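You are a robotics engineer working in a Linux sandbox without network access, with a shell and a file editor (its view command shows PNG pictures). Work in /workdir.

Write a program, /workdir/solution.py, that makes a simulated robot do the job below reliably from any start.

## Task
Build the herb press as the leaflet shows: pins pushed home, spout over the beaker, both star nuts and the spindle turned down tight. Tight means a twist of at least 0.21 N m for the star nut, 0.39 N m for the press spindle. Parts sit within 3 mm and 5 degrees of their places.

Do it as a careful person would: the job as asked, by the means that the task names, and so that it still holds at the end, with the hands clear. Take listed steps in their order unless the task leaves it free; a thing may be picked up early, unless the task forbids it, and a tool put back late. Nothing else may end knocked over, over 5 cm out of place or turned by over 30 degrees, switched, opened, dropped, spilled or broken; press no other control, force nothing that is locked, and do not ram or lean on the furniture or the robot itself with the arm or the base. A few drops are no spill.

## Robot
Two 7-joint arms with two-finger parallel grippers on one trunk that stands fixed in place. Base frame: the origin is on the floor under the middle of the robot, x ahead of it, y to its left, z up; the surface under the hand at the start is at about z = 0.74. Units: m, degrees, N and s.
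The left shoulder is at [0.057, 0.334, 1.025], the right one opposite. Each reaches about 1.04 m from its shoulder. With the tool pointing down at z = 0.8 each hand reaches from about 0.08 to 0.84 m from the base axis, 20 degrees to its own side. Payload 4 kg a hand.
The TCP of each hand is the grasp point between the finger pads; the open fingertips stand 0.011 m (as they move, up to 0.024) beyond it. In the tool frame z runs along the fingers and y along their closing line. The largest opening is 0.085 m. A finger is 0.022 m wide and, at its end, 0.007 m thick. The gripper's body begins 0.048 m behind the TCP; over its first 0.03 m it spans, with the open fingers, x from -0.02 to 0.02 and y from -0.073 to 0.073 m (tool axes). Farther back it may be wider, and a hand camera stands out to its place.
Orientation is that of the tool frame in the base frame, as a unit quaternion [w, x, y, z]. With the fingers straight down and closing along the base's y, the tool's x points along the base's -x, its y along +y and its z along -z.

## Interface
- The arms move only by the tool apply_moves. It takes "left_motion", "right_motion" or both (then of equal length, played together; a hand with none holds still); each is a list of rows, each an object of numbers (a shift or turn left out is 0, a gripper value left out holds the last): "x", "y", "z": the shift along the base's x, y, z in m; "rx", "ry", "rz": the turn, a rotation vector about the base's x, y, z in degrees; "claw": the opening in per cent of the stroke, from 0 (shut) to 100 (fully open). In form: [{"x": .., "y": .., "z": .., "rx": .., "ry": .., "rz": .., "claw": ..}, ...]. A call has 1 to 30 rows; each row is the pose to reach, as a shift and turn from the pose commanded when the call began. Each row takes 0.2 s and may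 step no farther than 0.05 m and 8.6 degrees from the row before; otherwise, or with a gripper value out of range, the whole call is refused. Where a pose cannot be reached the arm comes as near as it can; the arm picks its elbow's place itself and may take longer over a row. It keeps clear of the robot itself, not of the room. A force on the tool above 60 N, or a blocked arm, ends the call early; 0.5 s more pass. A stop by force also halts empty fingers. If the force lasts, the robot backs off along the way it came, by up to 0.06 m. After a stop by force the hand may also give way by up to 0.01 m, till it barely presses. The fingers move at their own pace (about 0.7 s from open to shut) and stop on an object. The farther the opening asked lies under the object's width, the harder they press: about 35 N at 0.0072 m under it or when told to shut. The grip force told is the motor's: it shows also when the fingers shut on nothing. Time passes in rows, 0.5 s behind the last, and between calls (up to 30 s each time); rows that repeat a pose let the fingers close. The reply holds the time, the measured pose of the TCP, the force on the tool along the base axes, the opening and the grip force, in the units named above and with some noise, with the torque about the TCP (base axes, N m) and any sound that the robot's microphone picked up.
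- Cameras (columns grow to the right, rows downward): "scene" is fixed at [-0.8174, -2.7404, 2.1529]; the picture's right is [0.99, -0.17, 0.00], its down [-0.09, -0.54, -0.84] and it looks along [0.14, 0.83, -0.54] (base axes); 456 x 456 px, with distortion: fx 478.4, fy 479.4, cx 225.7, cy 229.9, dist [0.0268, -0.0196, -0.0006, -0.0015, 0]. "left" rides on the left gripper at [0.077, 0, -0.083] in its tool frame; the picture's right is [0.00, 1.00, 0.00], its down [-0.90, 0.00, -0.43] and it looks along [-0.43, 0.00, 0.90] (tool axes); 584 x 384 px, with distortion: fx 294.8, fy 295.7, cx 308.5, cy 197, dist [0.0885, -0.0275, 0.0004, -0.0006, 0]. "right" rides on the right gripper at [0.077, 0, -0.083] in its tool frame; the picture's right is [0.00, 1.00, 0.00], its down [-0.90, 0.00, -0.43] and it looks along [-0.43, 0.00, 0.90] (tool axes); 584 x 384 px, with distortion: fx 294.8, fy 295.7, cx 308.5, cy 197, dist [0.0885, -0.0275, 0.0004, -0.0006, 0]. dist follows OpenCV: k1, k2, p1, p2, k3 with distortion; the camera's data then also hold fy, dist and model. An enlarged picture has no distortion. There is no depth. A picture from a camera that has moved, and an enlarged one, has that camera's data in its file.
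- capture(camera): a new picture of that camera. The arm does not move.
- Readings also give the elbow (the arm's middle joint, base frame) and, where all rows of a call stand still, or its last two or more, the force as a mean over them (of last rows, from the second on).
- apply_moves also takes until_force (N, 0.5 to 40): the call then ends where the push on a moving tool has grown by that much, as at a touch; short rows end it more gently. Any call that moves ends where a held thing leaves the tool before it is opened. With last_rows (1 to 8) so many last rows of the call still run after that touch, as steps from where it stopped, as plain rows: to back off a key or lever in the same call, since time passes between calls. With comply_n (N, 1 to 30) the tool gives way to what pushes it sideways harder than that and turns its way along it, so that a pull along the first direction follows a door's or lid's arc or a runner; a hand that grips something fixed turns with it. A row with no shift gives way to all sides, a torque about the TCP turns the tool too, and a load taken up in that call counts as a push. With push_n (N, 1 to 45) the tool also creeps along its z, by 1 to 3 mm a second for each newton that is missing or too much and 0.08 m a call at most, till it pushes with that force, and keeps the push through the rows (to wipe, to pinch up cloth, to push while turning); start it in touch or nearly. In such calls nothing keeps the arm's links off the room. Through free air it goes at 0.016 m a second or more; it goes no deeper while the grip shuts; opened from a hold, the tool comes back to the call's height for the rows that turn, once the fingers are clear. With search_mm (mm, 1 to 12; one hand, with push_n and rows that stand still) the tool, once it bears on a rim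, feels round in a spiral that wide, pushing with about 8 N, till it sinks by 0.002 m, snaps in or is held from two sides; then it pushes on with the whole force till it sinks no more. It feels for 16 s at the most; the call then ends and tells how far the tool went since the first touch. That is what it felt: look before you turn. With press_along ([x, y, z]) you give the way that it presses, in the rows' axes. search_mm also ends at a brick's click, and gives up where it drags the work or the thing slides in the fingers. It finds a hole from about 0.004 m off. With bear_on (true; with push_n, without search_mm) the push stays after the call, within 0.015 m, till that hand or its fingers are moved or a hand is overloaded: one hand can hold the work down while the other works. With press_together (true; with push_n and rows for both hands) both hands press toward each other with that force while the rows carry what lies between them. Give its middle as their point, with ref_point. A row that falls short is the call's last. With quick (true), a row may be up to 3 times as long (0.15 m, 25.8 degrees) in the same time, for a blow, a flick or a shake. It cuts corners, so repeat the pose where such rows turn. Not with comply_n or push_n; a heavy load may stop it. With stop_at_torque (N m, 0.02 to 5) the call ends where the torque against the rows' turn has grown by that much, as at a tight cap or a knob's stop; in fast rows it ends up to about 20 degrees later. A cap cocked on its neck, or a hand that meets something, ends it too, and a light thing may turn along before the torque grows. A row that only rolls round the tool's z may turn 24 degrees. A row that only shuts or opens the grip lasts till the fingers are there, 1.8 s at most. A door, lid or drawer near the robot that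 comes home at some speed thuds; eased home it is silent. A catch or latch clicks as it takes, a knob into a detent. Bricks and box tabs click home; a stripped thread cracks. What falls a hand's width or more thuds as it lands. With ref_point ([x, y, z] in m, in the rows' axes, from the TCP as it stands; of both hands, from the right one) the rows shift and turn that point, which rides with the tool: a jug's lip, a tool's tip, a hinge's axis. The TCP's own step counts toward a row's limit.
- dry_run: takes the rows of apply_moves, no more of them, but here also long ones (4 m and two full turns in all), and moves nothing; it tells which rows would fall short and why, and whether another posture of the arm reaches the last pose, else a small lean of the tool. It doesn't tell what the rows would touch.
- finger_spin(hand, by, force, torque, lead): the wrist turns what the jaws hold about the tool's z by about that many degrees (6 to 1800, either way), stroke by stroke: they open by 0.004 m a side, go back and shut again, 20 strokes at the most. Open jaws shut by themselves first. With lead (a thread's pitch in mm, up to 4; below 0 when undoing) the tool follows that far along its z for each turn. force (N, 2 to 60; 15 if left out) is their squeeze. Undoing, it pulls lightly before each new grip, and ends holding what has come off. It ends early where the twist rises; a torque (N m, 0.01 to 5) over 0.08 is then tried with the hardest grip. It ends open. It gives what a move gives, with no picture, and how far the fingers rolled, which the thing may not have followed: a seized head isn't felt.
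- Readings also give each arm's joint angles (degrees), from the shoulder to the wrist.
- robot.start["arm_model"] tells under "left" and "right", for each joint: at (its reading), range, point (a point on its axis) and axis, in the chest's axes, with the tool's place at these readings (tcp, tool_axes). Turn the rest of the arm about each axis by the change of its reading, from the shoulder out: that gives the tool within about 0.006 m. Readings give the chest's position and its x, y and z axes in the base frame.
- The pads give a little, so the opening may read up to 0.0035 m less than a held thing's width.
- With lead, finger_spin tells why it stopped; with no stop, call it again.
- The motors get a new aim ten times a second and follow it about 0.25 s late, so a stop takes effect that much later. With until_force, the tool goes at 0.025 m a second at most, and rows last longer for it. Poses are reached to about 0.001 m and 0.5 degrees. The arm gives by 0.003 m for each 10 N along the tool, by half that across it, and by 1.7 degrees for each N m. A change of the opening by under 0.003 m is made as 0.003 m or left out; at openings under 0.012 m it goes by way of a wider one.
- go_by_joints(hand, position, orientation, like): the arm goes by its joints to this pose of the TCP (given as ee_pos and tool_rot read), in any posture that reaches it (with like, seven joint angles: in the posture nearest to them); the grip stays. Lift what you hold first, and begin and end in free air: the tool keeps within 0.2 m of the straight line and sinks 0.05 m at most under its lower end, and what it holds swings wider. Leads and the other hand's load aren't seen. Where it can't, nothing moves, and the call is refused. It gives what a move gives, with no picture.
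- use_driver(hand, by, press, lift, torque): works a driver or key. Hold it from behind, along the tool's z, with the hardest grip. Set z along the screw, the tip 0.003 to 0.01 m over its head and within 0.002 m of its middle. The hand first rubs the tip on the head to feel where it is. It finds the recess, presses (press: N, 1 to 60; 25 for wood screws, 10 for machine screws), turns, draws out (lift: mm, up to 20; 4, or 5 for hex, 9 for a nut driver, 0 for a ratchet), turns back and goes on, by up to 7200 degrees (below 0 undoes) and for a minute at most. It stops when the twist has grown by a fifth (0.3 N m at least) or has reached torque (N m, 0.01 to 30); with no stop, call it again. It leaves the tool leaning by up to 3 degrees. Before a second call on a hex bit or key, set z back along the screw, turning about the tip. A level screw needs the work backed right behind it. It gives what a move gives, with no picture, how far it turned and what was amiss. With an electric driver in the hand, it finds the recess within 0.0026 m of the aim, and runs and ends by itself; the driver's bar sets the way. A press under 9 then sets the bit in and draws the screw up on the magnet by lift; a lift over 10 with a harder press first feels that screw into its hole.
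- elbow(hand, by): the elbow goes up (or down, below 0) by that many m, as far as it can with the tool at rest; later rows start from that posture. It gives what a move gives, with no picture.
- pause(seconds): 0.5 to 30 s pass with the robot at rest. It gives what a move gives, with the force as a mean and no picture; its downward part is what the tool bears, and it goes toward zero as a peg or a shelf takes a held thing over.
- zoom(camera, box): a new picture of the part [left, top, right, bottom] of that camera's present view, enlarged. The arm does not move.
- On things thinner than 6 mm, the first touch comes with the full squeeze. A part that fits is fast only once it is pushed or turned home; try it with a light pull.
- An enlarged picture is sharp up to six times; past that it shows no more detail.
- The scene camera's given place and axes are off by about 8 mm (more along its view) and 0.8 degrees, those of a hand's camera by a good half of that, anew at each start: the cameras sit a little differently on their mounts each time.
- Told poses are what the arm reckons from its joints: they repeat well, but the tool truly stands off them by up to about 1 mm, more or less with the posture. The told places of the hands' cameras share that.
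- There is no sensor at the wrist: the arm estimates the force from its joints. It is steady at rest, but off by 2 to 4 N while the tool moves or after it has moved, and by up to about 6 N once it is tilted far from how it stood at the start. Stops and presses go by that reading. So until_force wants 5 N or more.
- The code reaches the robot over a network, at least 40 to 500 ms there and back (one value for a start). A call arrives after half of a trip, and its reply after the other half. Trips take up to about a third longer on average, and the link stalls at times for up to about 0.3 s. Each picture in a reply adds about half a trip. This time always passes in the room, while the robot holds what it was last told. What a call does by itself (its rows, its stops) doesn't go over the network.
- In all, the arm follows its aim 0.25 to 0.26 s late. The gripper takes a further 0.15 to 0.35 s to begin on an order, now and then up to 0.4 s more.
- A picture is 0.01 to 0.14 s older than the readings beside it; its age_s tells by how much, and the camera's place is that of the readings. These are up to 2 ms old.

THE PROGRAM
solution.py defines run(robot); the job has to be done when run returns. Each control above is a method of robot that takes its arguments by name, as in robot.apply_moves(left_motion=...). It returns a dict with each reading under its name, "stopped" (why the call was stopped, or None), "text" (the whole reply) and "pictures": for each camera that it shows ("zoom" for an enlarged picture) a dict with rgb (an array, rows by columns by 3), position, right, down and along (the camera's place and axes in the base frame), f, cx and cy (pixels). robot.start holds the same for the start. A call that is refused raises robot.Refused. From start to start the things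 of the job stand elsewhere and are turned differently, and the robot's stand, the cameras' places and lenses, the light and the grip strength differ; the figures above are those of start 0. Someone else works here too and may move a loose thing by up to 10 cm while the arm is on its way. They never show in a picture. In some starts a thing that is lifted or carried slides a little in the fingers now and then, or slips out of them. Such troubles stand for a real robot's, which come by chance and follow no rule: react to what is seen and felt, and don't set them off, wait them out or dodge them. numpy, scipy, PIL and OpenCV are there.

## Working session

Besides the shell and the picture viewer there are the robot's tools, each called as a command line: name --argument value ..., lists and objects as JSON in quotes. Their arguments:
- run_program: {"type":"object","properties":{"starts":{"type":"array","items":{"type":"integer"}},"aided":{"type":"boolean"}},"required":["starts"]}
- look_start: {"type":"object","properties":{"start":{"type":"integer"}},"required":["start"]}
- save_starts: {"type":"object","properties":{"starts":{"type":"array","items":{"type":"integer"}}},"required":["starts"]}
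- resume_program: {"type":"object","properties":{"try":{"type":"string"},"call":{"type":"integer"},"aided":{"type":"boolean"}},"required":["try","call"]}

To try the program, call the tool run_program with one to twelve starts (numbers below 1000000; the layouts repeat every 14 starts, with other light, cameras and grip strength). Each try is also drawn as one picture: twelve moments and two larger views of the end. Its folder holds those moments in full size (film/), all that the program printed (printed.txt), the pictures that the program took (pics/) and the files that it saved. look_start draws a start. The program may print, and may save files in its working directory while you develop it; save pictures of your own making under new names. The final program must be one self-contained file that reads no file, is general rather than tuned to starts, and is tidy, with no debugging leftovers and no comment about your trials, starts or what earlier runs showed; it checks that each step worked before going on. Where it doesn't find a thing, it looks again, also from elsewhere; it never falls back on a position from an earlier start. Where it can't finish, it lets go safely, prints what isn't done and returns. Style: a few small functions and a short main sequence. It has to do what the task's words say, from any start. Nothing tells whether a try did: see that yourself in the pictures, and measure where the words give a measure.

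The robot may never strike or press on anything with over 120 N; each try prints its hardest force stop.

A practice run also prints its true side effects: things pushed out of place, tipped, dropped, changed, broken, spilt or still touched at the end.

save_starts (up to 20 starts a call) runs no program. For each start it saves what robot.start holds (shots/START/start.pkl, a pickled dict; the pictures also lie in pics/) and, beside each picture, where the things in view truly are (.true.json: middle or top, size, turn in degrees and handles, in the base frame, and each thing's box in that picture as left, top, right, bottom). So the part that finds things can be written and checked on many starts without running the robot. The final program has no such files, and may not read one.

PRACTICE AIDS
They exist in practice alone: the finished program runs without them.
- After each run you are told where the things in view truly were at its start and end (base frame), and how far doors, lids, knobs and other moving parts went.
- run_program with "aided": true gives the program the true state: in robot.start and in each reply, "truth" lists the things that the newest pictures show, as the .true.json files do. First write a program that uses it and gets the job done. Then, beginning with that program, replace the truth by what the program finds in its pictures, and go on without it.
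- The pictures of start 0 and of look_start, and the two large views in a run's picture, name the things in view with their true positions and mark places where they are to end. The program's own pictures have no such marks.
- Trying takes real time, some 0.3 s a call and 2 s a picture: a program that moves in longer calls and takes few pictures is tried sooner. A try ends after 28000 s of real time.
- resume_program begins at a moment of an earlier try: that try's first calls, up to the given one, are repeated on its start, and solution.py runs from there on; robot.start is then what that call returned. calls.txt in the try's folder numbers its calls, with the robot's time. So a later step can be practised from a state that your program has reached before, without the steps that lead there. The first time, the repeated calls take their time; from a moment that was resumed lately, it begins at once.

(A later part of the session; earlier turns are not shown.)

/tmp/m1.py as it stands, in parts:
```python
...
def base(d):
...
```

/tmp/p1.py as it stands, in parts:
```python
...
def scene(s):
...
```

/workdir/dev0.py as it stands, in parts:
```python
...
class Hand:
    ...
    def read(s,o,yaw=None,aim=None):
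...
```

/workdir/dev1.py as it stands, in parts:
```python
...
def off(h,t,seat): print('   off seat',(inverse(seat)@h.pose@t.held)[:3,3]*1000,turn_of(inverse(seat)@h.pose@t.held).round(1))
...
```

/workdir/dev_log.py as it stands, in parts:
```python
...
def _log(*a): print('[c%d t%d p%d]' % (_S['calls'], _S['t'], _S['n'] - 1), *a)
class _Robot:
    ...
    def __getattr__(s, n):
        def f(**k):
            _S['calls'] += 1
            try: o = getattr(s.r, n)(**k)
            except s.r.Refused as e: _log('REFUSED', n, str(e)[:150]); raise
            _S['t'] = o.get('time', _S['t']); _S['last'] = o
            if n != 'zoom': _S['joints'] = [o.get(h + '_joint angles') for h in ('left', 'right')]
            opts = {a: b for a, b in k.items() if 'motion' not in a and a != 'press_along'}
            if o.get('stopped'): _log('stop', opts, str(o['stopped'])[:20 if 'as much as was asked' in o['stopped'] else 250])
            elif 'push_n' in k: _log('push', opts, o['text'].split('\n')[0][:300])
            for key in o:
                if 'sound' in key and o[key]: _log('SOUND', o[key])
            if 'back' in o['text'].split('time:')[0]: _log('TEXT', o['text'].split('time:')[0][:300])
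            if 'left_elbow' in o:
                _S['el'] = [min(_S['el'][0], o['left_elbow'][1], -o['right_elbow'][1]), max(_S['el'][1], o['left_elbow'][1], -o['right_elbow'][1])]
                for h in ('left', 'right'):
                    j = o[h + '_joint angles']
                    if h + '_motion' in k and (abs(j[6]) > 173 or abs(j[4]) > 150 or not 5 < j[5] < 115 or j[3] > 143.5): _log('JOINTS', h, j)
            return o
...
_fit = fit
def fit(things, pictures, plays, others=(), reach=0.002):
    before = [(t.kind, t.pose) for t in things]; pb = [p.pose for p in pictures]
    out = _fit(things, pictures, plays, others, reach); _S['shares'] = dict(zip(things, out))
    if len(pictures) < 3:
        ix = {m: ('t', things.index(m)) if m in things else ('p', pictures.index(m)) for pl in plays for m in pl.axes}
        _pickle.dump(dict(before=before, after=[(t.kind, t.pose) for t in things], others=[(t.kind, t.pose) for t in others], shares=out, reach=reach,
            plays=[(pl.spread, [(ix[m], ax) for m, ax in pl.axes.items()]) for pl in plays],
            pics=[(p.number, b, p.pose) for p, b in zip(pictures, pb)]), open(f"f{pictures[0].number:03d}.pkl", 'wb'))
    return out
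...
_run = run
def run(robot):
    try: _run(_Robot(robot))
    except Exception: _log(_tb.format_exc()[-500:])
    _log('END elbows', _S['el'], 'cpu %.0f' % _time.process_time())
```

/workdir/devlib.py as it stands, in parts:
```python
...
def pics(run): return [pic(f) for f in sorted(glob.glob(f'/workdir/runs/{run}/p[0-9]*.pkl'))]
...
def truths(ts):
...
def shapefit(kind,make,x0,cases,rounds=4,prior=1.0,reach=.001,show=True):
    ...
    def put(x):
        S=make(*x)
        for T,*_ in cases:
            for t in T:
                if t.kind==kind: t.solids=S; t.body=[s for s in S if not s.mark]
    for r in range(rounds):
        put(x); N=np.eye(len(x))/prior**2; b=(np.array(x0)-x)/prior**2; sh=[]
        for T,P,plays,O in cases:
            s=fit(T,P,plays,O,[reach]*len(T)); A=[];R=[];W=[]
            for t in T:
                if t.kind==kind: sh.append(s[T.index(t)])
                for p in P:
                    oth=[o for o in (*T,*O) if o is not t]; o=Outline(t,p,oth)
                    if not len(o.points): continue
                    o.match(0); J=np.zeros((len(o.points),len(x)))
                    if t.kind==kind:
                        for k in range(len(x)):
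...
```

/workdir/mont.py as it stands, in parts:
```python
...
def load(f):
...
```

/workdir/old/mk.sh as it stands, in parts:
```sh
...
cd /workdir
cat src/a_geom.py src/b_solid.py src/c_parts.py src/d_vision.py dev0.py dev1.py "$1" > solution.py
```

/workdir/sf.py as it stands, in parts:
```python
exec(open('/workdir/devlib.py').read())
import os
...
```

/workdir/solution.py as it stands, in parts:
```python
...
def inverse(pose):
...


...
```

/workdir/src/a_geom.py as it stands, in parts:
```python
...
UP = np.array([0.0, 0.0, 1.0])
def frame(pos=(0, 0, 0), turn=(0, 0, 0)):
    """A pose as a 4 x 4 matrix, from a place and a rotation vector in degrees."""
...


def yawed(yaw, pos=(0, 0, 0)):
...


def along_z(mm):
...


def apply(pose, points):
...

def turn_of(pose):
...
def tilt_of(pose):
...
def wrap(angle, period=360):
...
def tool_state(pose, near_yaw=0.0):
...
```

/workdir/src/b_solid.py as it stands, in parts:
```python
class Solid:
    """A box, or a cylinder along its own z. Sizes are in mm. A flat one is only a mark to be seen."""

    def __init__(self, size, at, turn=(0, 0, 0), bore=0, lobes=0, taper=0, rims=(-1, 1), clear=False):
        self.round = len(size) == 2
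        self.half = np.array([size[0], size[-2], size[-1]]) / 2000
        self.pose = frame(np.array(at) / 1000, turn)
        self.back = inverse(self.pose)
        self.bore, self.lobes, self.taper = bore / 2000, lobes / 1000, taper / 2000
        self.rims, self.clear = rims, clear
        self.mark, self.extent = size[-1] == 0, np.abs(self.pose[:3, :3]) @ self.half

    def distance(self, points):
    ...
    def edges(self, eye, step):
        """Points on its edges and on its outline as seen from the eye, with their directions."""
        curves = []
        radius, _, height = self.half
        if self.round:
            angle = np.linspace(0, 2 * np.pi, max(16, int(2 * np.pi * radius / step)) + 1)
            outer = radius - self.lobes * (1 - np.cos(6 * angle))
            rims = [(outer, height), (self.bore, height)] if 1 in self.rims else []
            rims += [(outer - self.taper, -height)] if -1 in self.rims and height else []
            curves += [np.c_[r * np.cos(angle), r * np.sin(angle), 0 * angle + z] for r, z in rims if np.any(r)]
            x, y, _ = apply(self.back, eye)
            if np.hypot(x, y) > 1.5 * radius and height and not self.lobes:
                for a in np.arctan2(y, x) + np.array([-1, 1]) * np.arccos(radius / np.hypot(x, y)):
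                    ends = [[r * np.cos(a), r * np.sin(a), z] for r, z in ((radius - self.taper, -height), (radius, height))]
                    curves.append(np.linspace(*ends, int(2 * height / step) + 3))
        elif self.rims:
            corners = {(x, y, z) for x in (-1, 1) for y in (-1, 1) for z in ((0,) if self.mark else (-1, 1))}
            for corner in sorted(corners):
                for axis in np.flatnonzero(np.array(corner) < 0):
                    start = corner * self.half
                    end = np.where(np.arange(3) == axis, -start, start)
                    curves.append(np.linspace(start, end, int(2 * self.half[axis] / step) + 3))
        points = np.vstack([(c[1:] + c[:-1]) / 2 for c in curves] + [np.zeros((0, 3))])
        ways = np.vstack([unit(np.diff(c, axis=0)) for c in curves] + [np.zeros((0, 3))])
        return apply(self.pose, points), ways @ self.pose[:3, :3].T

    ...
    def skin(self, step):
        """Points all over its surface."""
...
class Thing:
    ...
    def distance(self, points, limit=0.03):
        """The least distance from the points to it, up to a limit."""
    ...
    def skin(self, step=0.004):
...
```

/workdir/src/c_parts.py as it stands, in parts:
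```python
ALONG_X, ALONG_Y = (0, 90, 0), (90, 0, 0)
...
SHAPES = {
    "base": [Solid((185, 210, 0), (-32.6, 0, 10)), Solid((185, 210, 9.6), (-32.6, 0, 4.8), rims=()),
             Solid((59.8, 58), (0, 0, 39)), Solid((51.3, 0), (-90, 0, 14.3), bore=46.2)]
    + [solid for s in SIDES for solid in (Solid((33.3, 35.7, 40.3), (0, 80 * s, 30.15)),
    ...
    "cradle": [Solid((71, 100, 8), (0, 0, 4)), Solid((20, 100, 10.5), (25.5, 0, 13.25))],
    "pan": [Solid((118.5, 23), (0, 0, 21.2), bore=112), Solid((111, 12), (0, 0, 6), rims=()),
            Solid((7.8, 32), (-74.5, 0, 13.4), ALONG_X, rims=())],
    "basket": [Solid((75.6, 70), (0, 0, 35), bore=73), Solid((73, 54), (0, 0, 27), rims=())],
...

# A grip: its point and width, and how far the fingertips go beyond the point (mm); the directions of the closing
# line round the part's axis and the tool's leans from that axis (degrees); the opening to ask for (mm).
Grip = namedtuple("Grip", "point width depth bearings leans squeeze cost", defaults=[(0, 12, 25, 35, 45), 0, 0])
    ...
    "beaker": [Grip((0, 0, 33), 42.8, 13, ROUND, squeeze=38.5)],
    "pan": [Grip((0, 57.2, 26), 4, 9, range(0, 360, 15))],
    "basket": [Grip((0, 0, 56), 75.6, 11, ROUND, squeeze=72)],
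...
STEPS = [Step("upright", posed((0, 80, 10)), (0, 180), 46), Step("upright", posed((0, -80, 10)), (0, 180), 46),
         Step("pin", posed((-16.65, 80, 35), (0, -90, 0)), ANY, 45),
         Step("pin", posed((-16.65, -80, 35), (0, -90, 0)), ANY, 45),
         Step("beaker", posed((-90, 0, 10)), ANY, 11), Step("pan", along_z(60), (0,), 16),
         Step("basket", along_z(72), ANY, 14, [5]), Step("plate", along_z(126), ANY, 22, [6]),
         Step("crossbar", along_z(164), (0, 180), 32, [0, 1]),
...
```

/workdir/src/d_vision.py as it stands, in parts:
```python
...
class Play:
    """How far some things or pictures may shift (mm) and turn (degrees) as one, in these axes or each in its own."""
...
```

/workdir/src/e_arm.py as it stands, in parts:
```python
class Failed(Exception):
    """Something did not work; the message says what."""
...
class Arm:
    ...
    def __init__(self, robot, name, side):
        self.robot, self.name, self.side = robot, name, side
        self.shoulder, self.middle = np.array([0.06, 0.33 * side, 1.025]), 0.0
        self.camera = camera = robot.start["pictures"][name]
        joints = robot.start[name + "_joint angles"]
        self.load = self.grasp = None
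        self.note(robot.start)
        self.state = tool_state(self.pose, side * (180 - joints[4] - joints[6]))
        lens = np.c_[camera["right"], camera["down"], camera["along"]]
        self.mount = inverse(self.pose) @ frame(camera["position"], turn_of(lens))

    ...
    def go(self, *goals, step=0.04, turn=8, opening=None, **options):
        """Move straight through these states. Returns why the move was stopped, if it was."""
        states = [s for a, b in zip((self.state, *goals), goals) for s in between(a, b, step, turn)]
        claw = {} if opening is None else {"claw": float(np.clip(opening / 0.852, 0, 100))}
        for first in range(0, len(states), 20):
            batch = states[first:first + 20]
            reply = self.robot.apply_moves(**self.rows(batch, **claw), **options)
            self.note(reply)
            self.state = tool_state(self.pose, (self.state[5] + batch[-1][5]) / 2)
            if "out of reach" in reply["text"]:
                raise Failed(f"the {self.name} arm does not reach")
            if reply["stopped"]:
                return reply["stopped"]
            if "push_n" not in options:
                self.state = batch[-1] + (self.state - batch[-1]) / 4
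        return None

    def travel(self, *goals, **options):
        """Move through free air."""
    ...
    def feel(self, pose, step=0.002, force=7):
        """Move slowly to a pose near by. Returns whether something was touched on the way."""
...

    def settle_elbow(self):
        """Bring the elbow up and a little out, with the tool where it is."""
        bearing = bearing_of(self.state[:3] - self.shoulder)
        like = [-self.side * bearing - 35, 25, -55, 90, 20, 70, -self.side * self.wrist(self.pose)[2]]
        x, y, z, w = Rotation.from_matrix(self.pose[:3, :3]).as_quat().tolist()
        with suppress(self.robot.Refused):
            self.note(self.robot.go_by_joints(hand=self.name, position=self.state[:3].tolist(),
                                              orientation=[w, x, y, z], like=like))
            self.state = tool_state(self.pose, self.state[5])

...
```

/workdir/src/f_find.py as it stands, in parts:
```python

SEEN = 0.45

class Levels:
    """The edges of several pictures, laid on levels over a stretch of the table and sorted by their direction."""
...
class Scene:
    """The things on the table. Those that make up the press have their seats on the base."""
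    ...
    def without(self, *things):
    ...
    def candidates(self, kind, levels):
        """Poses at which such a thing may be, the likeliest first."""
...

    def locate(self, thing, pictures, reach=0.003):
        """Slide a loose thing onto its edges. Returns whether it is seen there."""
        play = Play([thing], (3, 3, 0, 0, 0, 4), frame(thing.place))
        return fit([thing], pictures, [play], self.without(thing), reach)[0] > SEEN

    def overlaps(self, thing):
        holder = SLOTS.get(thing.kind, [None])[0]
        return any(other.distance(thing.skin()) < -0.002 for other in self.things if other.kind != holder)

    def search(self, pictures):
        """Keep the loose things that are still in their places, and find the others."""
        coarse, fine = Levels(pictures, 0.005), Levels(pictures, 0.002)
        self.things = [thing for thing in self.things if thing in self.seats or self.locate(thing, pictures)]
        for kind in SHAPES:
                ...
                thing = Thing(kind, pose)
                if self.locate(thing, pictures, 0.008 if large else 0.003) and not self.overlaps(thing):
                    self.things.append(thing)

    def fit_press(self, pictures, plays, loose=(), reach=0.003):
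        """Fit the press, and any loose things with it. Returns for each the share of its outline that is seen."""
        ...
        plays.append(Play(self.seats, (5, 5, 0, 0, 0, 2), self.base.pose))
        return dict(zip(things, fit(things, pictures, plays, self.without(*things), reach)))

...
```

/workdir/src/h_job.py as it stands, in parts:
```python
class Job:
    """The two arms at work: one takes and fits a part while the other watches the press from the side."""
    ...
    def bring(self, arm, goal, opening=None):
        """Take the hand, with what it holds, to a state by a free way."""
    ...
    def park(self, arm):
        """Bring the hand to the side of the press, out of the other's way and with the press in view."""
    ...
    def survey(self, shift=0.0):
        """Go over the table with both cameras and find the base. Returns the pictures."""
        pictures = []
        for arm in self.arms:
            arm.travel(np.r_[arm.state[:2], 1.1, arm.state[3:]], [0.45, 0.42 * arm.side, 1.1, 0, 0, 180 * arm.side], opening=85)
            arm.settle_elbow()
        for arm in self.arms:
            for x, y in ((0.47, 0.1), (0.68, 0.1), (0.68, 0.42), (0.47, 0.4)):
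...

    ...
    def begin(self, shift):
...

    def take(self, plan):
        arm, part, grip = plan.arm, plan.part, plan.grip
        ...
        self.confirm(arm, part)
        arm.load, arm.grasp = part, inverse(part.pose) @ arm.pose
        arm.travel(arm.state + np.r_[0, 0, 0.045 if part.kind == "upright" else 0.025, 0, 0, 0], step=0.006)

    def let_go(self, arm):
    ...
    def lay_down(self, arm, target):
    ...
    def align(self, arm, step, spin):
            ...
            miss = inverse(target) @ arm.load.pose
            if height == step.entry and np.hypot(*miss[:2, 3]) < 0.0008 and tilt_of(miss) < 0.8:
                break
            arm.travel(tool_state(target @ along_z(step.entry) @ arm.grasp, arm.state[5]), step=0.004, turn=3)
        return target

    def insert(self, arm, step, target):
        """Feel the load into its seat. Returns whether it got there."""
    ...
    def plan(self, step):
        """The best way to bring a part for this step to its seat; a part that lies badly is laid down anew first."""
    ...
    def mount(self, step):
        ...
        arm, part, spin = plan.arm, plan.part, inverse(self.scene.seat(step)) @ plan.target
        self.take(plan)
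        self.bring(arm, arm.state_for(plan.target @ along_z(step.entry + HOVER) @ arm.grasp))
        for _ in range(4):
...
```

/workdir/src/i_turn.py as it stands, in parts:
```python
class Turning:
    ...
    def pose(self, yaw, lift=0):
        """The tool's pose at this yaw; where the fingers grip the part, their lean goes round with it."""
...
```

View /workdir/v/a.png

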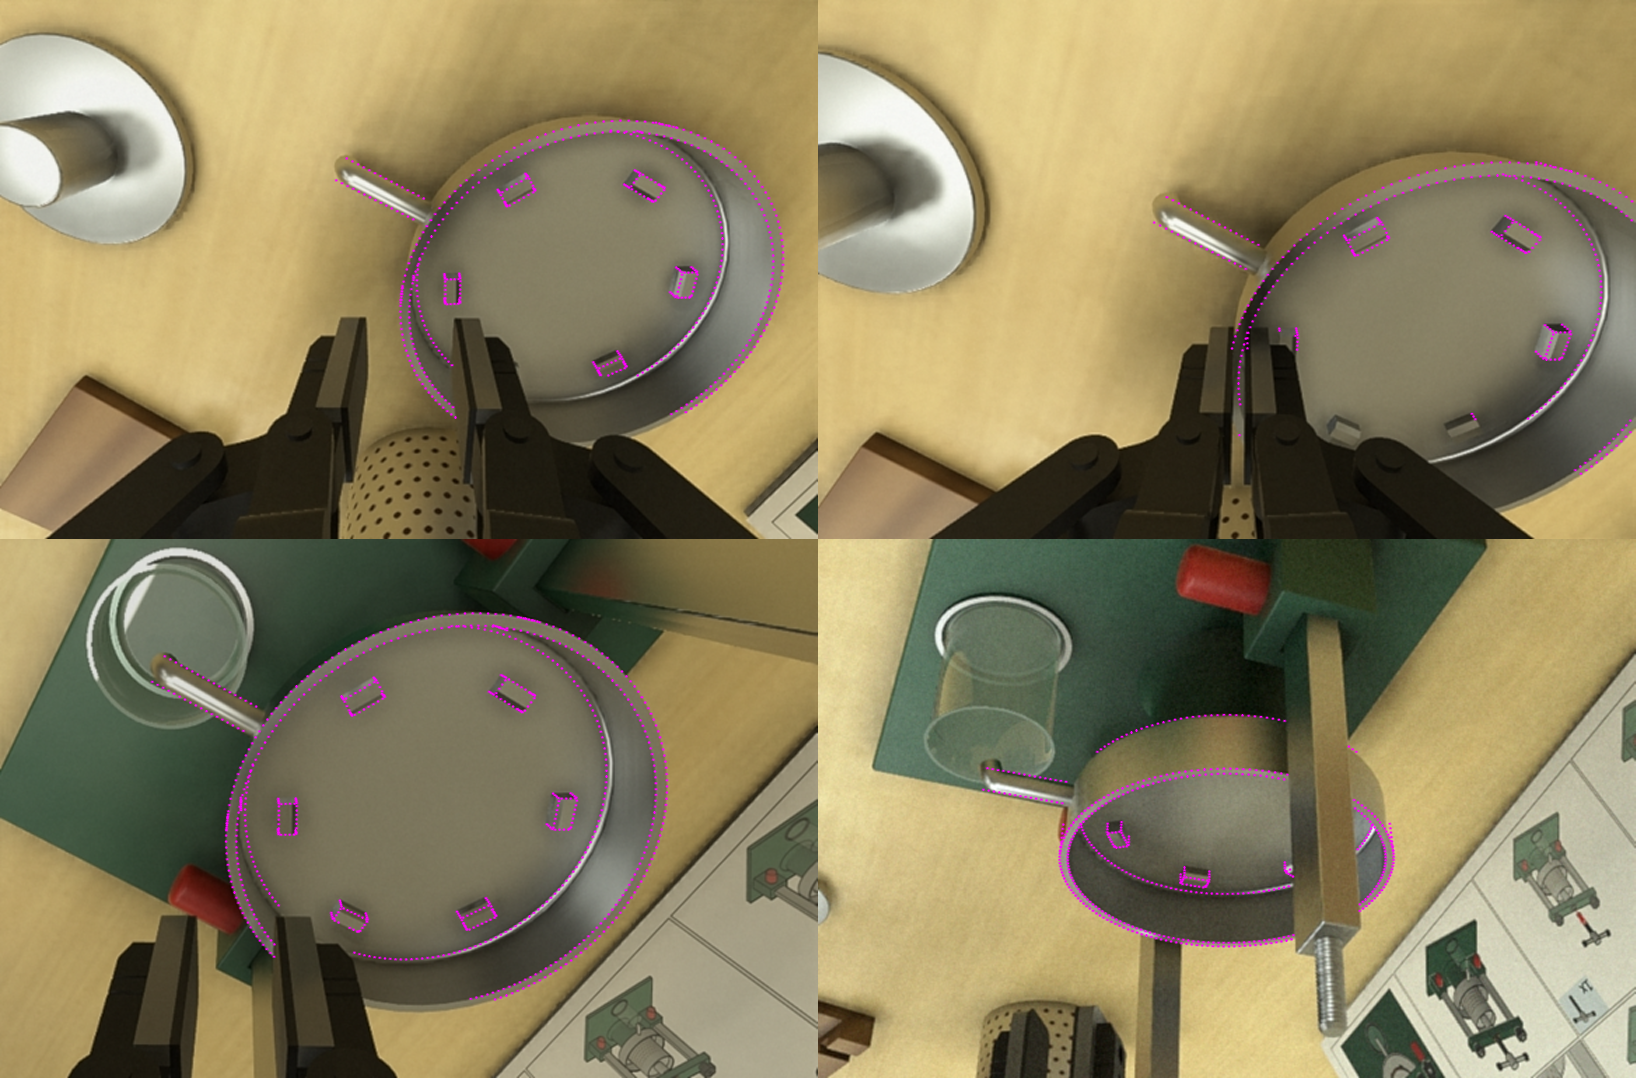

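```bash
cd /workdir && python3 - <<'E'
def sub(p,*pairs):
    s=open(p).read()
    for a,b in pairs:
        assert a in s,(p,a)
        s=s.replace(a,b)
    open(p,'w').write(s)
open('/workdir/ed.py','w').write('''def sub(p,*pairs):
    p='/workdir/'+p; s=open(p).read()
    for a,b in pairs:
        assert s.count(a)==1,(p,s.count(a),a)
        s=s.replace(a,b)
    open(p,'w').write(s)
def cut(p,a,b,new):
    p='/workdir/'+p; s=open(p).read(); i=s.index(a); j=s.index(b,i) if b else len(s)
    open(p,'w').write(s[:i]+new+s[j:])
''')
from ed import *
sub('src/c_parts.py',
('''[Solid((185, 210, 0), (-32.6, 0, 10)), Solid((185, 210, 9.6), (-32.6, 0, 4.8), rims=()),
             Solid((59.8, 58), (0, 0, 39)), Solid''','''[Solid((185, 210, 10), (-32.6, 0, 5)), Solid((59.8, 58), (0, 0, 39)),
             Solid'''),
('''[Solid((118.5, 23), (0, 0, 21.2), bore=112), Solid((111, 12), (0, 0, 6), rims=()),
            Solid((7.8, 32), (-74.5, 0, 13.4), ALONG_X, rims=())],''','''[Solid((119.2, 22.6), (0, 0, 22.7), bore=113.6), Solid((111, 11.8), (0, 0, 5.9), rims=()),
            Solid((108.5, 0), (0, 0, 13.4)), Solid((7.7, 32), (-74, 0, 14.3), ALONG_X, rims=())]
    + [Solid((5.2, 10, 4.8), apply(yawed(a), (41.4, 0, 14.5)), (0, 0, a)) for a in range(30, 360, 60)],'''),
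('''# A grip:''','''# Things that look the same however they are turned, and the turns worth trying for those that nearly do.
TURNED = ("beaker", "basket", "plate")
SPINS = {"pan": range(0, 360, 10), "nut": (0, 20, -20)}

# A grip:'''),
("Grip((0, 57.2, 26), 4, 9","Grip((0, 58, 27), 4, 9"))
sub('src/b_solid.py',("lobes=0, taper=0, rims","lobes=0, rims"),("self.bore, self.lobes, self.taper = bore / 2000, lobes / 1000, taper / 2000\n        self.rims, self.clear = rims, clear","self.bore, self.lobes, self.rims, self.clear = bore / 2000, lobes / 1000, rims, clear"),
("[(outer - self.taper, -height)]","[(outer, -height)]"),
("[[r * np.cos(a), r * np.sin(a), z] for r, z in ((radius - self.taper, -height), (radius, height))]","[[radius * np.cos(a), radius * np.sin(a), z] for z in (-height, height)]"))
cut('src/f_find.py','    def locate(','    def overlaps','''    def locate(self, thing, pictures, reach=0.004, spins=(0,)):
        """Slide a loose thing onto its edges, from the best of these turns. Returns whether it is seen there."""
        results, start, others = [], thing.pose, self.without(thing)
        for spin in spins:
            thing.pose = start @ yawed(spin)
            play = Play([thing], (3, 3, 0, 0, 0, 4 * (thing.kind not in TURNED)), frame(thing.place))
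            results.append((*fit([thing], pictures, [play], others, [NARROW], [reach]), thing.pose))
        share, thing.pose = max(results, key=lambda result: result[0])
        return share > SEEN

''')
sub('src/f_find.py',("SEEN = 0.45","SEEN, NARROW = 0.42, 0.0015"),
("if self.locate(thing, pictures, 0.008 if large else 0.003) and not self.overlaps(thing):","if not self.overlaps(thing) and self.locate(thing, pictures, 0.008 if large else 0.003, SPINS.get(kind, [0])):"),
("fit(things, pictures, plays, self.without(*things), reach)))","fit(things, pictures, plays, self.without(*things), *tries)))"),
("        return dict(zip(things, fit(","        tries = [[first] * len(self.seats) + [reach] * len(loose) for first in (NARROW, reach)]\n        return dict(zip(things, fit("),
("other.distance(thing.skin()) < -0.002","other.distance(thing.skin()) < -0.003"))
sub('src/e_arm.py',('''            if "out of reach" in''','''            if self.load and self.opening < self.held - 2.5:
                kind, self.load = self.load.kind, None
                raise Failed(f"the {kind} has slipped out of the fingers")
            if "out of reach" in'''),("self.load = self.grasp = None","self.load = self.grasp = self.held = self.origin = None"),
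('''    def settle_elbow''','''    def hold(self, part):
        self.load, self.origin, self.grasp, self.held = part, part.pose, inverse(part.pose) @ self.pose, self.opening

    def settle_elbow'''))
sub('src/h_job.py',
('''        for arm in self.arms:
            arm.travel(np.r_[arm.state[:2], 1.1, arm.state[3:]], [0.45, 0.42 * arm.side, 1.1, 0, 0, 180 * arm.side], opening=85)
            arm.settle_elbow()
''','''        for arm in sorted(self.arms, key=lambda arm: arm.side * arm.state[1], reverse=True):
            home = np.array([0.45, 0.42 * arm.side, 1.1, 0, 0, 180 * arm.side])
            if len(self.scene.things) > 1:
                self.bring(arm, home, 85)
            else:
                arm.travel(np.r_[arm.state[:2], 1.1, arm.state[3:]], home, opening=85)
            arm.settle_elbow()
'''),
('''        arm.load, arm.grasp = part, inverse(part.pose) @ arm.pose
        arm.travel(arm.state + np.r_[0, 0, 0.045 if part.kind == "upright" else 0.025, 0, 0, 0], step=0.006)
''','''        arm.hold(part)
        if arm.feel(frame(lift) @ arm.pose, 0.005, 15):
            raise Failed(f"the {part.kind} does not come free")
'''),
("def take(self, plan):","def take(self, plan, lift=0.025 * UP):"),
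('''            if height == step.entry and np.hypot(*miss[:2, 3]) < 0.0008 and tilt_of(miss) < 0.8:
                break
            arm.travel(tool_state(target @ along_z(step.entry) @ arm.grasp, arm.state[5]), step=0.004, turn=3)
''','''            arm.travel(tool_state(target @ along_z(step.entry) @ arm.grasp, arm.state[5]), step=0.004, turn=3)
            if height == step.entry and np.hypot(*miss[:2, 3]) < 0.0012 and tilt_of(miss) < 1.2:
                break
'''),
('''        self.take(plan)
''','''        off = apply(inverse(plan.target), part.place)
        if np.hypot(*off[:2]) < 0.012 and -0.02 < off[2] < step.entry / 1000:
            self.take(plan, plan.target[:3, 2] * (step.entry / 1000 - off[2]))
        else:
            self.take(plan, (0.045 if part.kind == "upright" else 0.025) * UP)
'''))
open('src/h_job.py','a').write('''
    def clear(self):
        """After trouble: put back what a hand holds, open the fingers and draw the hands back."""
        for arm in self.arms:
            if arm.load:
                self.lay_down(arm, arm.origin)
            elif arm.pose[2, 3] < 1.02:
                self.let_go(arm)
''')
cut('src/i_turn.py','def run(robot)',None,'''def persist(job, action, step):
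    """Try an action; after trouble, clear the hands, look over the table again and try once more."""
    for attempt in range(1, 6):
        try:
            return action(job, step)
        except Failed as trouble:
            print(f"Trouble: {trouble}.")
        job.clear()
        job.scene.search(job.survey(0.02 * (attempt % 3)))
    raise Failed(f"the {step.kind} is not fitted")


def run(robot):
    job = Job(robot)
    job.begin(0)
    for step in STEPS:
        persist(job, Job.mount, step)
        if step.thread:
            persist(job, tighten, step)
    for arm in job.arms:
        job.park(arm)
''')
sub('dev_log.py',("def fit(things, pictures, plays, others=(), reach=0.002):","def fit(things, pictures, plays, others, *reach):"),("_fit(things, pictures, plays, others, reach)","_fit(things, pictures, plays, others, *reach)"),
("elif 'push_n' in k: _log('push', opts, o['text'].split('\\n')[0][:300])","elif 'search_mm' in k: _log('search', [l for l in o['text'].split('\\n') if not l.startswith(('left_', 'right_', 'time', 'chest'))])"),
("if o.get('stopped'): _log(","if o.get('stopped') and not ('until_force' in k and 'as much as was asked' in o['stopped']): _log("))
sub('devlib.py',("s=fit(T,P,plays,O,[reach]*len(T))","s=fit(T,P,plays,O,[reach]*len(T)) "))
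E
cat > /tmp/d2.py <<'E'
exec(open('/workdir/devlib.py').read())
np.set_printoptions(precision=1)
for run in sys.argv[1:]:
    P=pics(run)[:16] if not run.startswith('021') else None
    if P is None: P=pics(run); sv=P[:4]+P[9:13]; cal=[P[4:8],P[13:17]]
    else: sv=P[:8]; cal=[P[8:12],P[12:16]]
    T=truths([t for p in P for t in p.truth or []]); S=Scene(); t0=time.time()
    S.base.pose=next(S.candidates('base',Levels(sv,.005))); S.fit_press(sv,[],reach=.01)
    for k in (0,1):
        v=cal[k]+sv[4*k:4*k+4]
        for reach in (.012,.004,.002): sh=S.fit_press(v,[Play(v,(5,5,5,.7,.7,.7))],reach=reach)[S.base]
        m=inverse(v[0].tool)@v[0].pose; print(round(sh,2),m[:3,3]*1000,turn_of(m),S.base.place*1000)
    S.search(sv); print(run,'%.0fs'%(time.time()-t0),end=' ')
    for t in S.things:
        d=min([(np.linalg.norm(t.place-o.place),wrap(turn_of(t.pose@inverse(o.pose))[2],{'nut':60,'crossbar':180,'upright':180,'rest':180}.get(t.kind,360))) for o in T if o.kind==t.kind] or [(1,0)])
        print('%s[%.1f %.0f %.2f]'%(t.kind,d[0]*1000,0 if t.kind in TURNED else d[1],fit([t],sv,[Play([t],[0]*6)],S.without(t),[0])[0]),end=' ')
    print()
E
python3 /tmp/d2.py 023_start0 021_start18 021_start25; ./mk.sh dev_log.py
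```

```text
0.88 [ 83.   -1.9 -86. ] [-19.9 -20.   88.7] [597.   99.8 740. ]
0.88 [ 74.8   0.1 -83.3] [-20.  -19.8  87.7] [597.4  99.8 740. ]
023_start0 31s base[0.3 0 0.89] leaflet[0.2 -0 0.73] rest[0.1 -0 0.94] cradle[1.6 0 0.91] pan[0.4 0 0.78] basket[1.0 0 0.77] crossbar[0.6 0 0.92] upright[1.1 4 0.83] upright[0.7 2 0.83] spindle[3.5 -0 0.76] plate[1.7 0 0.85] pin[1.1 -0 0.83] pin[0.5 0 0.85] beaker[0.5 0 0.73] nut[1.2 2 0.86] nut[1.0 0 0.87] 
0.85 [ 84.3  -1.7 -86. ] [-20.1 -19.9  88.6] [549.4  50.1 740. ]
0.88 [ 73.7  -4.3 -77.9] [-20.7 -19.7  88.4] [547.1  49.3 740. ]
021_start18 27s base[1.6 0 0.81] leaflet[1.0 -1 0.73] rest[1.6 -0 0.88] cradle[1.2 -0 0.91] pan[0.7 0 0.78] basket[0.5 0 0.79] crossbar[1.9 -0 0.91] upright[1.6 1 0.82] upright[2.1 0 0.86] spindle[1.3 0 0.76] plate[0.3 0 0.90] pin[1.5 1 0.83] pin[1.4 -0 0.86] beaker[0.7 0 0.83] nut[1.2 3 0.88] nut[1.3 0 0.83] 
0.88 [ 76.7   0.9 -85.3] [-19.8 -20.5  88.7] [596.5 -49.2 740. ]
0.82 [ 75.2   1.1 -81.2] [-20.2 -20.   88.4] [598.1 -49.9 740. ]
021_start25 27s base[0.4 0 0.81] leaflet[1.6 0 0.72] rest[1.0 0 0.84] cradle[1.1 0 0.91] pan[0.9 -1 0.75] basket[2.0 0 0.82] crossbar[1.0 0 0.86] upright[0.9 2 0.73] upright[1.1 -1 0.83] spindle[3.3 2 0.69] plate[1.0 0 0.89] pin[1.2 1 0.83] pin[0.8 1 0.81] beaker[2.0 0 0.75] nut[0.7 1 0.87] nut[0.3 -2 0.83] 
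1180 solution.py
```

run_program --starts '[0,1,3,5]' --aided true

```text
start 0: the program ran to its end; ended at 2095 s after 993 calls; force stops 0; side effects: none; picture: runs/024_start0/film.png
truly, at the start (base frame, m): steel upright middle [0.653, 0.509, 0.838], turned -81.0 degrees; locking pin middle [0.478, -0.28, 0.757], turned -109.0 degrees; steel upright middle [0.662, 0.455, 0.838], turned -81.0 degrees; locking pin middle [0.46, -0.333, 0.757], turned -109.0 degrees; small beaker middle [0.415, -0.012, 0.765], turned 7.0 degrees; juice pan middle [0.591, -0.12, 0.756], turned -95.0 degrees; perforated basket middle [0.611, -0.25, 0.775], turned 106.0 degrees; pressure plate middle [0.438, -0.144, 0.756], turned -110.0 degrees; press crossbar middle [0.374, 0.134, 0.748], turned -102.0 degrees; star nut middle [0.599, 0.266, 0.75], turned -150.0 degrees; star nut middle [0.773, 0.265, 0.75], turned 130.0 degrees; press spindle middle [0.502, 0.419, 0.751], turned -108.0 degrees; drilled rest middle [0.666, 0.425, 0.76], turned -81.0 degrees; herb press base middle [0.565, 0.1, 0.774], turned -90.0 degrees; pin cradle middle [0.464, -0.305, 0.749], turned -109.0 degrees
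truly, at the end (base frame, m): steel upright middle [0.598, 0.02, 0.841], turned -90.0 degrees; steel upright middle [0.598, 0.18, 0.841], turned 87.0 degrees; small beaker middle [0.509, 0.1, 0.776], turned -68.0 degrees; juice pan middle [0.582, 0.101, 0.816], turned -90.0 degrees; perforated basket middle [0.598, 0.101, 0.846], turned 141.0 degrees; press crossbar middle [0.598, 0.101, 0.912], turned -90.0 degrees; star nut middle [0.598, 0.18, 0.93], turned 147.0 degrees; star nut middle [0.598, 0.02, 0.93], turned 149.0 degrees; press spindle middle [0.502, 0.42, 0.751], turned -108.0 degrees; pin cradle middle [0.464, -0.305, 0.749], turned -109.0 degrees; drilled rest middle [0.666, 0.425, 0.76], turned -81.0 degrees
p126] stop {'stop_at_torque': 0.4} stopped in row 7 (left hand): the torque grew by the amount asked; the commanded pose is now the measured one
[c806 t1720 p126]  wring True yaw 147 M 0.88 w 28.8
[c806 t1720 p126] TIGHT nut left lean 6 over floor 0.5
[c814 t1730 p128]  observe 0.78 base 0.91 [-0.3  0.6  0.3  0.8 -0.1  2.5] base [597.87  99.6 ] -0.1
[c814 t1730 p128] PLAN spindle left w 16 [540.97 406.2 ] [-13. -39. -18.] [ -0. -45. 180.] cost 20.9 cpu 0.7
[c814 t1730 p128] FAILED in mount : there is no free way for the left hand 
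Trouble: there is no free way for the left hand.
[c849 t1795 p136] found 2s base(596,100) leaflet(849,12) rest(665,425) cradle(462,-305) spindle(541,406)
[c849 t1795 p136] PLAN spindle left w 16 [541.37 406.67] [-14. -39. -19.] [  0. -45. 180.] cost 21.0 cpu 0.7
[c853 t1813 p136] FAILED in mount : there is no free way for the left hand 
Trouble: there is no free way for the left hand.
[c885 t1868 p144] found 2s base(597,100) leaflet(850,11) rest(666,424) cradle(463,-305) spindle(541,406)
[c885 t1868 p144] PLAN spindle left w 16 [541.46 406.64] [-13. -39. -19.] [  0. -45. 180.] cost 21.0 cpu 0.7
[c889 t1886 p144] FAILED in mount : there is no free way for the left hand 
Trouble: there is no free way for the left hand.
[c921 t1944 p152] found 2s base(597,100) leaflet(849,11) rest(665,425) cradle(462,-305) spindle(540,406)
[c921 t1944 p152] PLAN spindle left w 16 [540.99 406.61] [-14. -39. -20.] [  0. -45. 180.] cost 21.0 cpu 0.7
[c925 t1962 p152] FAILED in mount : there is no free way for the left hand 
Trouble: there is no free way for the left hand.
[c957 t2019 p160] found 2s base(596,100) leaflet(849,12) rest(666,424) cradle(462,-305) spindle(541,406)
[c957 t2019 p160] PLAN spindle left w 16 [541.32 406.43] [-14. -39. -20.] [  0. -45. 180.] cost 21.0 cpu 0.7
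[c961 t2037 p160] FAILED in mount : there is no free way for the left hand 
Trouble: there is no free way for the left hand.
[c993 t2094 p168] found 2s base(597,100) leaflet(849,11) rest(666,425) cradle(462,-305) spindle(541,406)
[c993 t2094 p168] Traceback (most recent call last):
  File "solution.py", line 1178, in run
    try: _run(_Robot(robot))
         ~~~~^^^^^^^^^^^^^^^
  File "solution.py", line 1105, in run
    persist(job, Job.mount, step)
    ~~~~~~~^^^^^^^^^^^^^^^^^^^^^^
  File "solution.py", line 1098, in persist
    raise Failed(f"the {step.kind} is not fitted")
<run_path>.Failed: the spindle is not fitted

[c993 t2094 p168] END elbows [0.0679, 0.559] cpu 137

start 1: the program ran to its end; ended at 2555 s after 1429 calls; force stops 0; side effects: none; picture: runs/024_start1/film.png
truly, at the start (base frame, m): steel upright middle [0.688, 0.497, 0.838], turned -85.0 degrees; locking pin middle [0.42, -0.259, 0.757], turned -83.0 degrees; locking pin middle [0.427, -0.315, 0.757], turned -83.0 degrees; small beaker middle [0.43, -0.119, 0.765], turned 168.0 degrees; juice pan middle [0.617, -0.112, 0.756], turned 180.0 degrees; perforated basket middle [0.754, -0.27, 0.775], turned -20.0 degrees; pressure plate middle [0.63, -0.339, 0.756], turned -98.0 degrees; press crossbar middle [0.405, 0.361, 0.748], turned -89.0 degrees; star nut middle [0.63, 0.253, 0.75], turned -46.0 degrees; star nut middle [0.416, 0.147, 0.75], turned 163.0 degrees; press spindle middle [0.533, 0.49, 0.751], turned 56.0 degrees; herb press base middle [0.566, 0.1, 0.774], turned -90.0 degrees; pin cradle middle [0.418, -0.289, 0.749], turned -83.0 degrees; drilled rest middle [0.696, 0.413, 0.76], turned -85.0 degrees
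truly, at the end (base frame, m): steel upright middle [0.597, 0.02, 0.841], turned -93.0 degrees; small beaker middle [0.509, 0.101, 0.776], turned 32.0 degrees; juice pan middle [0.582, 0.1, 0.816], turned -91.0 degrees; perforated basket middle [0.598, 0.1, 0.846], turned 27.0 degrees; press crossbar middle [0.599, 0.101, 0.912], turned -91.0 degrees; star nut middle [0.597, 0.02, 0.93], turned 36.0 degrees; star nut middle [0.6, 0.18, 0.93], turned -153.0 degrees; press spindle middle [0.599, 0.101, 0.943], turned 98.0 degrees; pin cradle middle [0.418, -0.289, 0.749], turned -83.0 degrees; drilled rest middle [0.696, 0.413, 0.76], turned -85.0 degrees
left the tool; the commanded pose is now the measured one.
[c1328 t2385 p221] found 1s base(597,99) leaflet(863,56) rest(695,412) cradle(417,-289)
[c1339 t2408 p223]  observe 0.68 base 0.97 [-0.1 -0.5  0.8 -0.1  0.6 -3.2] base [597.62  99.81] -0.07
[c1342 t2414 p223] stop {'stop_at_torque': 0.5} stopped in row 6 (left hand): the torque grew by the amount asked; the commanded pose is now the measured one
[c1344 t2417 p223] stop {} stopped in row 3 (left hand): the held thing left the tool; the commanded pose is now the measured one
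[c1344 t2417 p223] FAILED in wring : the left arm was stopped: stopped in row 3 (left hand): the held thing left the tool; the commanded pose is now the measured one 
[c1344 t2417 p223] FAILED in stroke : the left arm was stopped: stopped in row 3 (left hand): the held thing left the tool; the commanded pose is now the measured one 
Trouble: the left arm was stopped: stopped in row 3 (left hand): the held thing left the tool; the commanded pose is now the measured one.
[c1379 t2468 p231] found 1s base(597,99) leaflet(863,56) rest(695,412) cradle(417,-289)
[c1390 t2491 p233]  observe 0.70 base 0.97 [ 0.4  0.1  0.5  0.4  0.5 -3.5] base [597.95  99.99] -0.43
[c1393 t2497 p233] stop {'stop_at_torque': 0.5} stopped in row 6 (left hand): the torque grew by the amount asked; the commanded pose is now the measured one
[c1394 t2498 p233] stop {} stopped in row 3 (left hand): the held thing left the tool; the commanded pose is now the measured one
[c1394 t2498 p233] FAILED in wring : the left arm was stopped: stopped in row 3 (left hand): the held thing left the tool; the commanded pose is now the measured one 
[c1394 t2498 p233] FAILED in stroke : the left arm was stopped: stopped in row 3 (left hand): the held thing left the tool; the commanded pose is now the measured one 
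Trouble: the left arm was stopped: stopped in row 3 (left hand): the held thing left the tool; the commanded pose is now the measured one.
[c1429 t2554 p241] found 1s base(597,99) leaflet(863,56) rest(695,412) cradle(417,-289)
[c1429 t2554 p241] Traceback (most recent call last):
  File "solution.py", line 1178, in run
    try: _run(_Robot(robot))
         ~~~~^^^^^^^^^^^^^^^
  File "solution.py", line 1107, in run
    persist(job, tighten, step)
    ~~~~~~~^^^^^^^^^^^^^^^^^^^^
  File "solution.py", line 1098, in persist
    raise Failed(f"the {step.kind} is not fitted")
<run_path>.Failed: the spindle is not fitted

[c1429 t2554 p241] END elbows [-0.02, 0.62] cpu 156

start 3: the program ran to its end; ended at 2012 s after 1024 calls; force stops 0; side effects: none; picture: runs/024_start3/film.png
truly, at the start (base frame, m): steel upright middle [0.78, 0.339, 0.838], turned -108.0 degrees; locking pin middle [0.595, -0.398, 0.757], turned -104.0 degrees; steel upright middle [0.763, 0.287, 0.838], turned -108.0 degrees; locking pin middle [0.582, -0.452, 0.757], turned -104.0 degrees; small beaker middle [0.521, -0.138, 0.765], turned 174.0 degrees; juice pan middle [0.769, -0.257, 0.756], turned 100.0 degrees; perforated basket middle [0.745, -0.457, 0.775], turned 59.0 degrees; pressure plate middle [0.597, -0.24, 0.756], turned 86.0 degrees; press crossbar middle [0.495, 0.121, 0.748], turned -116.0 degrees; star nut middle [0.497, -0.047, 0.75], turned 135.0 degrees; star nut middle [0.54, 0.267, 0.75], turned -80.0 degrees; press spindle middle [0.804, 0.007, 0.751], turned 84.0 degrees; herb press base middle [0.666, -0.05, 0.774], turned -90.0 degrees; pin cradle middle [0.583, -0.425, 0.749], turned -103.0 degrees; drilled rest middle [0.754, 0.258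, 0.76], turned -108.0 degrees
truly, at the end (base frame, m): steel upright middle [0.698, -0.129, 0.841], turned -92.0 degrees; steel upright middle [0.698, 0.03, 0.841], turned -92.0 degrees; locking pin middle [0.686, -0.129, 0.774], turned -91.0 degrees; small beaker middle [0.608, -0.049, 0.776], turned -93.0 degrees; juice pan middle [0.682, -0.05, 0.816], turned -90.0 degrees; perforated basket middle [0.699, -0.05, 0.846], turned 120.0 degrees; pressure plate middle [0.699, -0.05, 0.882], turned 126.0 degrees; press crossbar middle [0.698, -0.05, 0.912], turned -90.0 degrees; star nut middle [0.697, -0.129, 0.93], turned 121.0 degrees; star nut middle [0.697, 0.03, 0.93], turned -169.0 degrees; press spindle middle [0.804, 0.007, 0.751], turned 84.0 degrees; pin cradle middle [0.584, -0.423, 0.749], turned -103.0 degrees
  0.6   1.7   0.7   0.7 -74.8] cpu 6
[c715 t1331 p133]  observe 0.78 base 0.98 [-0.4 -0.2 -0.1  0.4  0.1 -0.4] base [697.87 -49.62] 0.1
[c848 t1616 p133] stop {'stop_at_torque': 0.4} stopped in row 9 (right hand): the torque grew by the amount asked; the commanded pose is now the measured one
[c853 t1622 p133]  wring True yaw -121 M 0.57 w 28.8
[c853 t1622 p133] TIGHT nut right lean 6 over floor 1.1
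[c861 t1629 p135]  observe 0.79 base 0.98 [ 0.1 -0.3 -0.3  0.1  0.9  1.5] base [697.74 -49.37] 0.07
[c861 t1629 p135] FAILED in plan : no hand can take the spindle as it lies 
[c861 t1629 p135] FAILED in mount : no hand can take the spindle as it lies 
Trouble: no hand can take the spindle as it lies.
[c896 t1712 p143] found 2s base(697,-49) leaflet(334,301) rest(753,257) cradle(582,-424) spindle(762,11)
[c896 t1712 p143] FAILED in plan : no hand can take the spindle as it lies 
[c896 t1712 p143] FAILED in mount : no hand can take the spindle as it lies 
Trouble: no hand can take the spindle as it lies.
[c928 t1790 p151] found 2s base(697,-49) leaflet(334,301) rest(753,258) cradle(582,-423) spindle(762,11)
[c928 t1790 p151] FAILED in plan : no hand can take the spindle as it lies 
[c928 t1790 p151] FAILED in mount : no hand can take the spindle as it lies 
Trouble: no hand can take the spindle as it lies.
[c960 t1861 p159] found 2s base(697,-49) leaflet(333,301) rest(753,258) cradle(582,-424) spindle(762,11)
[c960 t1861 p159] FAILED in plan : no hand can take the spindle as it lies 
[c960 t1861 p159] FAILED in mount : no hand can take the spindle as it lies 
Trouble: no hand can take the spindle as it lies.
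[c992 t1934 p167] found 2s base(697,-50) leaflet(333,301) rest(753,257) cradle(582,-424) spindle(762,10)
[c992 t1934 p167] FAILED in plan : no hand can take the spindle as it lies 
[c992 t1934 p167] FAILED in mount : no hand can take the spindle as it lies 
Trouble: no hand can take the spindle as it lies.
[c1024 t2011 p175] found 2s base(697,-49) leaflet(333,301) rest(753,258) cradle(583,-424) spindle(763,11)
[c1024 t2011 p175] Traceback (most recent call last):
  File "solution.py", line 1178, in run
    try: _run(_Robot(robot))
         ~~~~^^^^^^^^^^^^^^^
  File "solution.py", line 1105, in run
    persist(job, Job.mount, step)
    ~~~~~~~^^^^^^^^^^^^^^^^^^^^^^
  File "solution.py", line 1098, in persist
    raise Failed(f"the {step.kind} is not fitted")
<run_path>.Failed: the spindle is not fitted

[c1024 t2011 p175] END elbows [0.0259, 0.6289] cpu 463

start 5: the program ran to its end; ended at 1822 s after 931 calls; force stops 0; side effects: press spindle is still touched; picture: runs/024_start5/film.png
truly, at the start (base frame, m): steel upright middle [0.71, 0.317, 0.838], turned -111.0 degrees; locking pin middle [0.505, -0.301, 0.757], turned -78.0 degrees; steel upright middle [0.691, 0.266, 0.838], turned -111.0 degrees; locking pin middle [0.517, -0.355, 0.757], turned -78.0 degrees; small beaker middle [0.39, -0.15, 0.765], turned -27.0 degrees; juice pan middle [0.655, -0.291, 0.756], turned 168.0 degrees; perforated basket middle [0.749, -0.478, 0.775], turned 61.0 degrees; pressure plate middle [0.391, -0.301, 0.756], turned -1.0 degrees; press crossbar middle [0.509, 0.199, 0.748], turned -114.0 degrees; star nut middle [0.411, 0.257, 0.75], turned 91.0 degrees; star nut middle [0.414, -0.069, 0.75], turned 68.0 degrees; press spindle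 middle [0.654, 0.318, 0.785], turned 46.0 degrees; pin cradle middle [0.506, -0.33, 0.749], turned -77.0 degrees; herb press base middle [0.566, -0.05, 0.774], turned -90.0 degrees; drilled rest middle [0.68, 0.238, 0.76], turned -111.0 degrees
truly, at the end (base frame, m): steel upright middle [0.598, -0.129, 0.841], turned -90.0 degrees; locking pin middle [0.586, -0.13, 0.774], turned -89.0 degrees; steel upright middle [0.598, 0.03, 0.841], turned -92.0 degrees; locking pin middle [0.587, 0.03, 0.774], turned -92.0 degrees; small beaker middle [0.508, -0.049, 0.776], turned -121.0 degrees; juice pan middle [0.581, -0.049, 0.816], turned -90.0 degrees; perforated basket middle [0.598, -0.049, 0.846], turned 123.0 degrees; pressure plate middle [0.598, -0.049, 0.882], turned 95.0 degrees; press crossbar middle [0.599, -0.049, 0.912], turned 90.0 degrees; star nut middle [0.599, 0.03, 0.93], turned -166.0 degrees; star nut middle [0.598, -0.129, 0.93], turned -154.0 degrees; press spindle middle [0.543, -0.026, 0.973], turned 87.0 degrees; herb press base middle [0.566, -0.05, 0.774], turned -90.0 degrees; pin cradle middle [0.506, -0.33, 0.749], turned -77.0 degrees; drilled rest middle [0.68, 0.238, 0.76], turned -111.0 degrees; leaflet middle [0.901, -0.073, 0.873], turned -94.0 degrees
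4} stopped in row 16 (right hand): the torque grew by the amount asked; the commanded pose is now the measured one
[c851 t1662 p136]  wring False yaw -144 M 0.31 w 28.5
[c852 t1665 p136] stop {'stop_at_torque': 0.4} stopped in row 5 (right hand): the torque grew by the amount asked; the commanded pose is now the measured one
[c856 t1670 p136]  wring True yaw -155 M 0.64 w 28.8
[c856 t1670 p136] TIGHT nut right lean 0 over floor 1.0
[c864 t1679 p138]  observe 0.76 base 0.91 [ 0.  -0.2 -0.3 -0.8 -0.6  1.9] base [597.86 -49.18] -0.02
[c864 t1679 p138] PLAN spindle left w 16 [651.93 318.15] [-38. -40. 316.] [-14. -53. -15.] cost 22.0 cpu 2.7
[c872 t1698 p138] stop {} stopped in row 4 (left hand): the arm was blocked (upper arm on something outside); the commanded pose is now the measured one
[c872 t1698 p138] FAILED in mount : the left arm was stopped: stopped in row 4 (left hand): the arm was blocked (upper arm on something outside); the commanded pose is now the measured one 
Trouble: the left arm was stopped: stopped in row 4 (left hand): the arm was blocked (upper arm on something outside); the commanded pose is now the measured one.
[c908 t1761 p146] found 2s base(597,-49) leaflet(899,-71) rest(678,238) cradle(505,-329) spindle(651,317)
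[c908 t1761 p146] PLAN spindle left w 16 [651.97 317.67] [-38. -40. 317.] [-14. -53. -15.] cost 22.1 cpu 2.5
[c918 t1791 p147]  confirm 0.52 [-0.2  0.6  0.   0.   0.   1.5] w36.5
[c921 t1795 p148]  confirm 0.52 [-1.1  0.1  0.   0.   0.  -2.1] w36.5
[c925 t1802 p149]  confirm 0.61 [-2.1 -0.2  0.   0.   0.  -0. ] w15.5
[c929 t1819 p149] JOINTS left [-102.4, -105.1, -37.8, 122.1, -120.8, 103.3, 175.2]
[c930 t1820 p149] JOINTS left [-114.9, -113.1, -16.7, 118.9, -129.4, 117.4, 175.1]
[c930 t1820 p149] FAILED in mount : the left arm does not reach 
Trouble: the left arm does not reach.
[c931 t1822 p149] JOINTS left [-115.0, -113.1, -16.9, 119.2, -129.4, 117.5, 175.4]
[c931 t1822 p149] py", line 925, in lay_down
    self.bring(arm, arm.state_for(along_z(25) @ target @ arm.grasp))
    ~~~~~~~~~~^^^^^^^^^^^^^^^^^^^^^^^^^^^^^^^^^^^^^^^^^^^^^^^^^^^^^^
  File "solution.py", line 826, in bring
    arm.travel(way[0], step=0.012)
    ~~~~~~~~~~^^^^^^^^^^^^^^^^^^^^
  File "solution.py", line 521, in travel
    stopped = self.go(*goals, **options)
  File "solution.py", line 512, in go
    raise Failed(f"the {self.name} arm does not reach")
<run_path>.Failed: the left arm does not reach

[c931 t1822 p149] END elbows [-0.067, 0.67] cpu 133
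```

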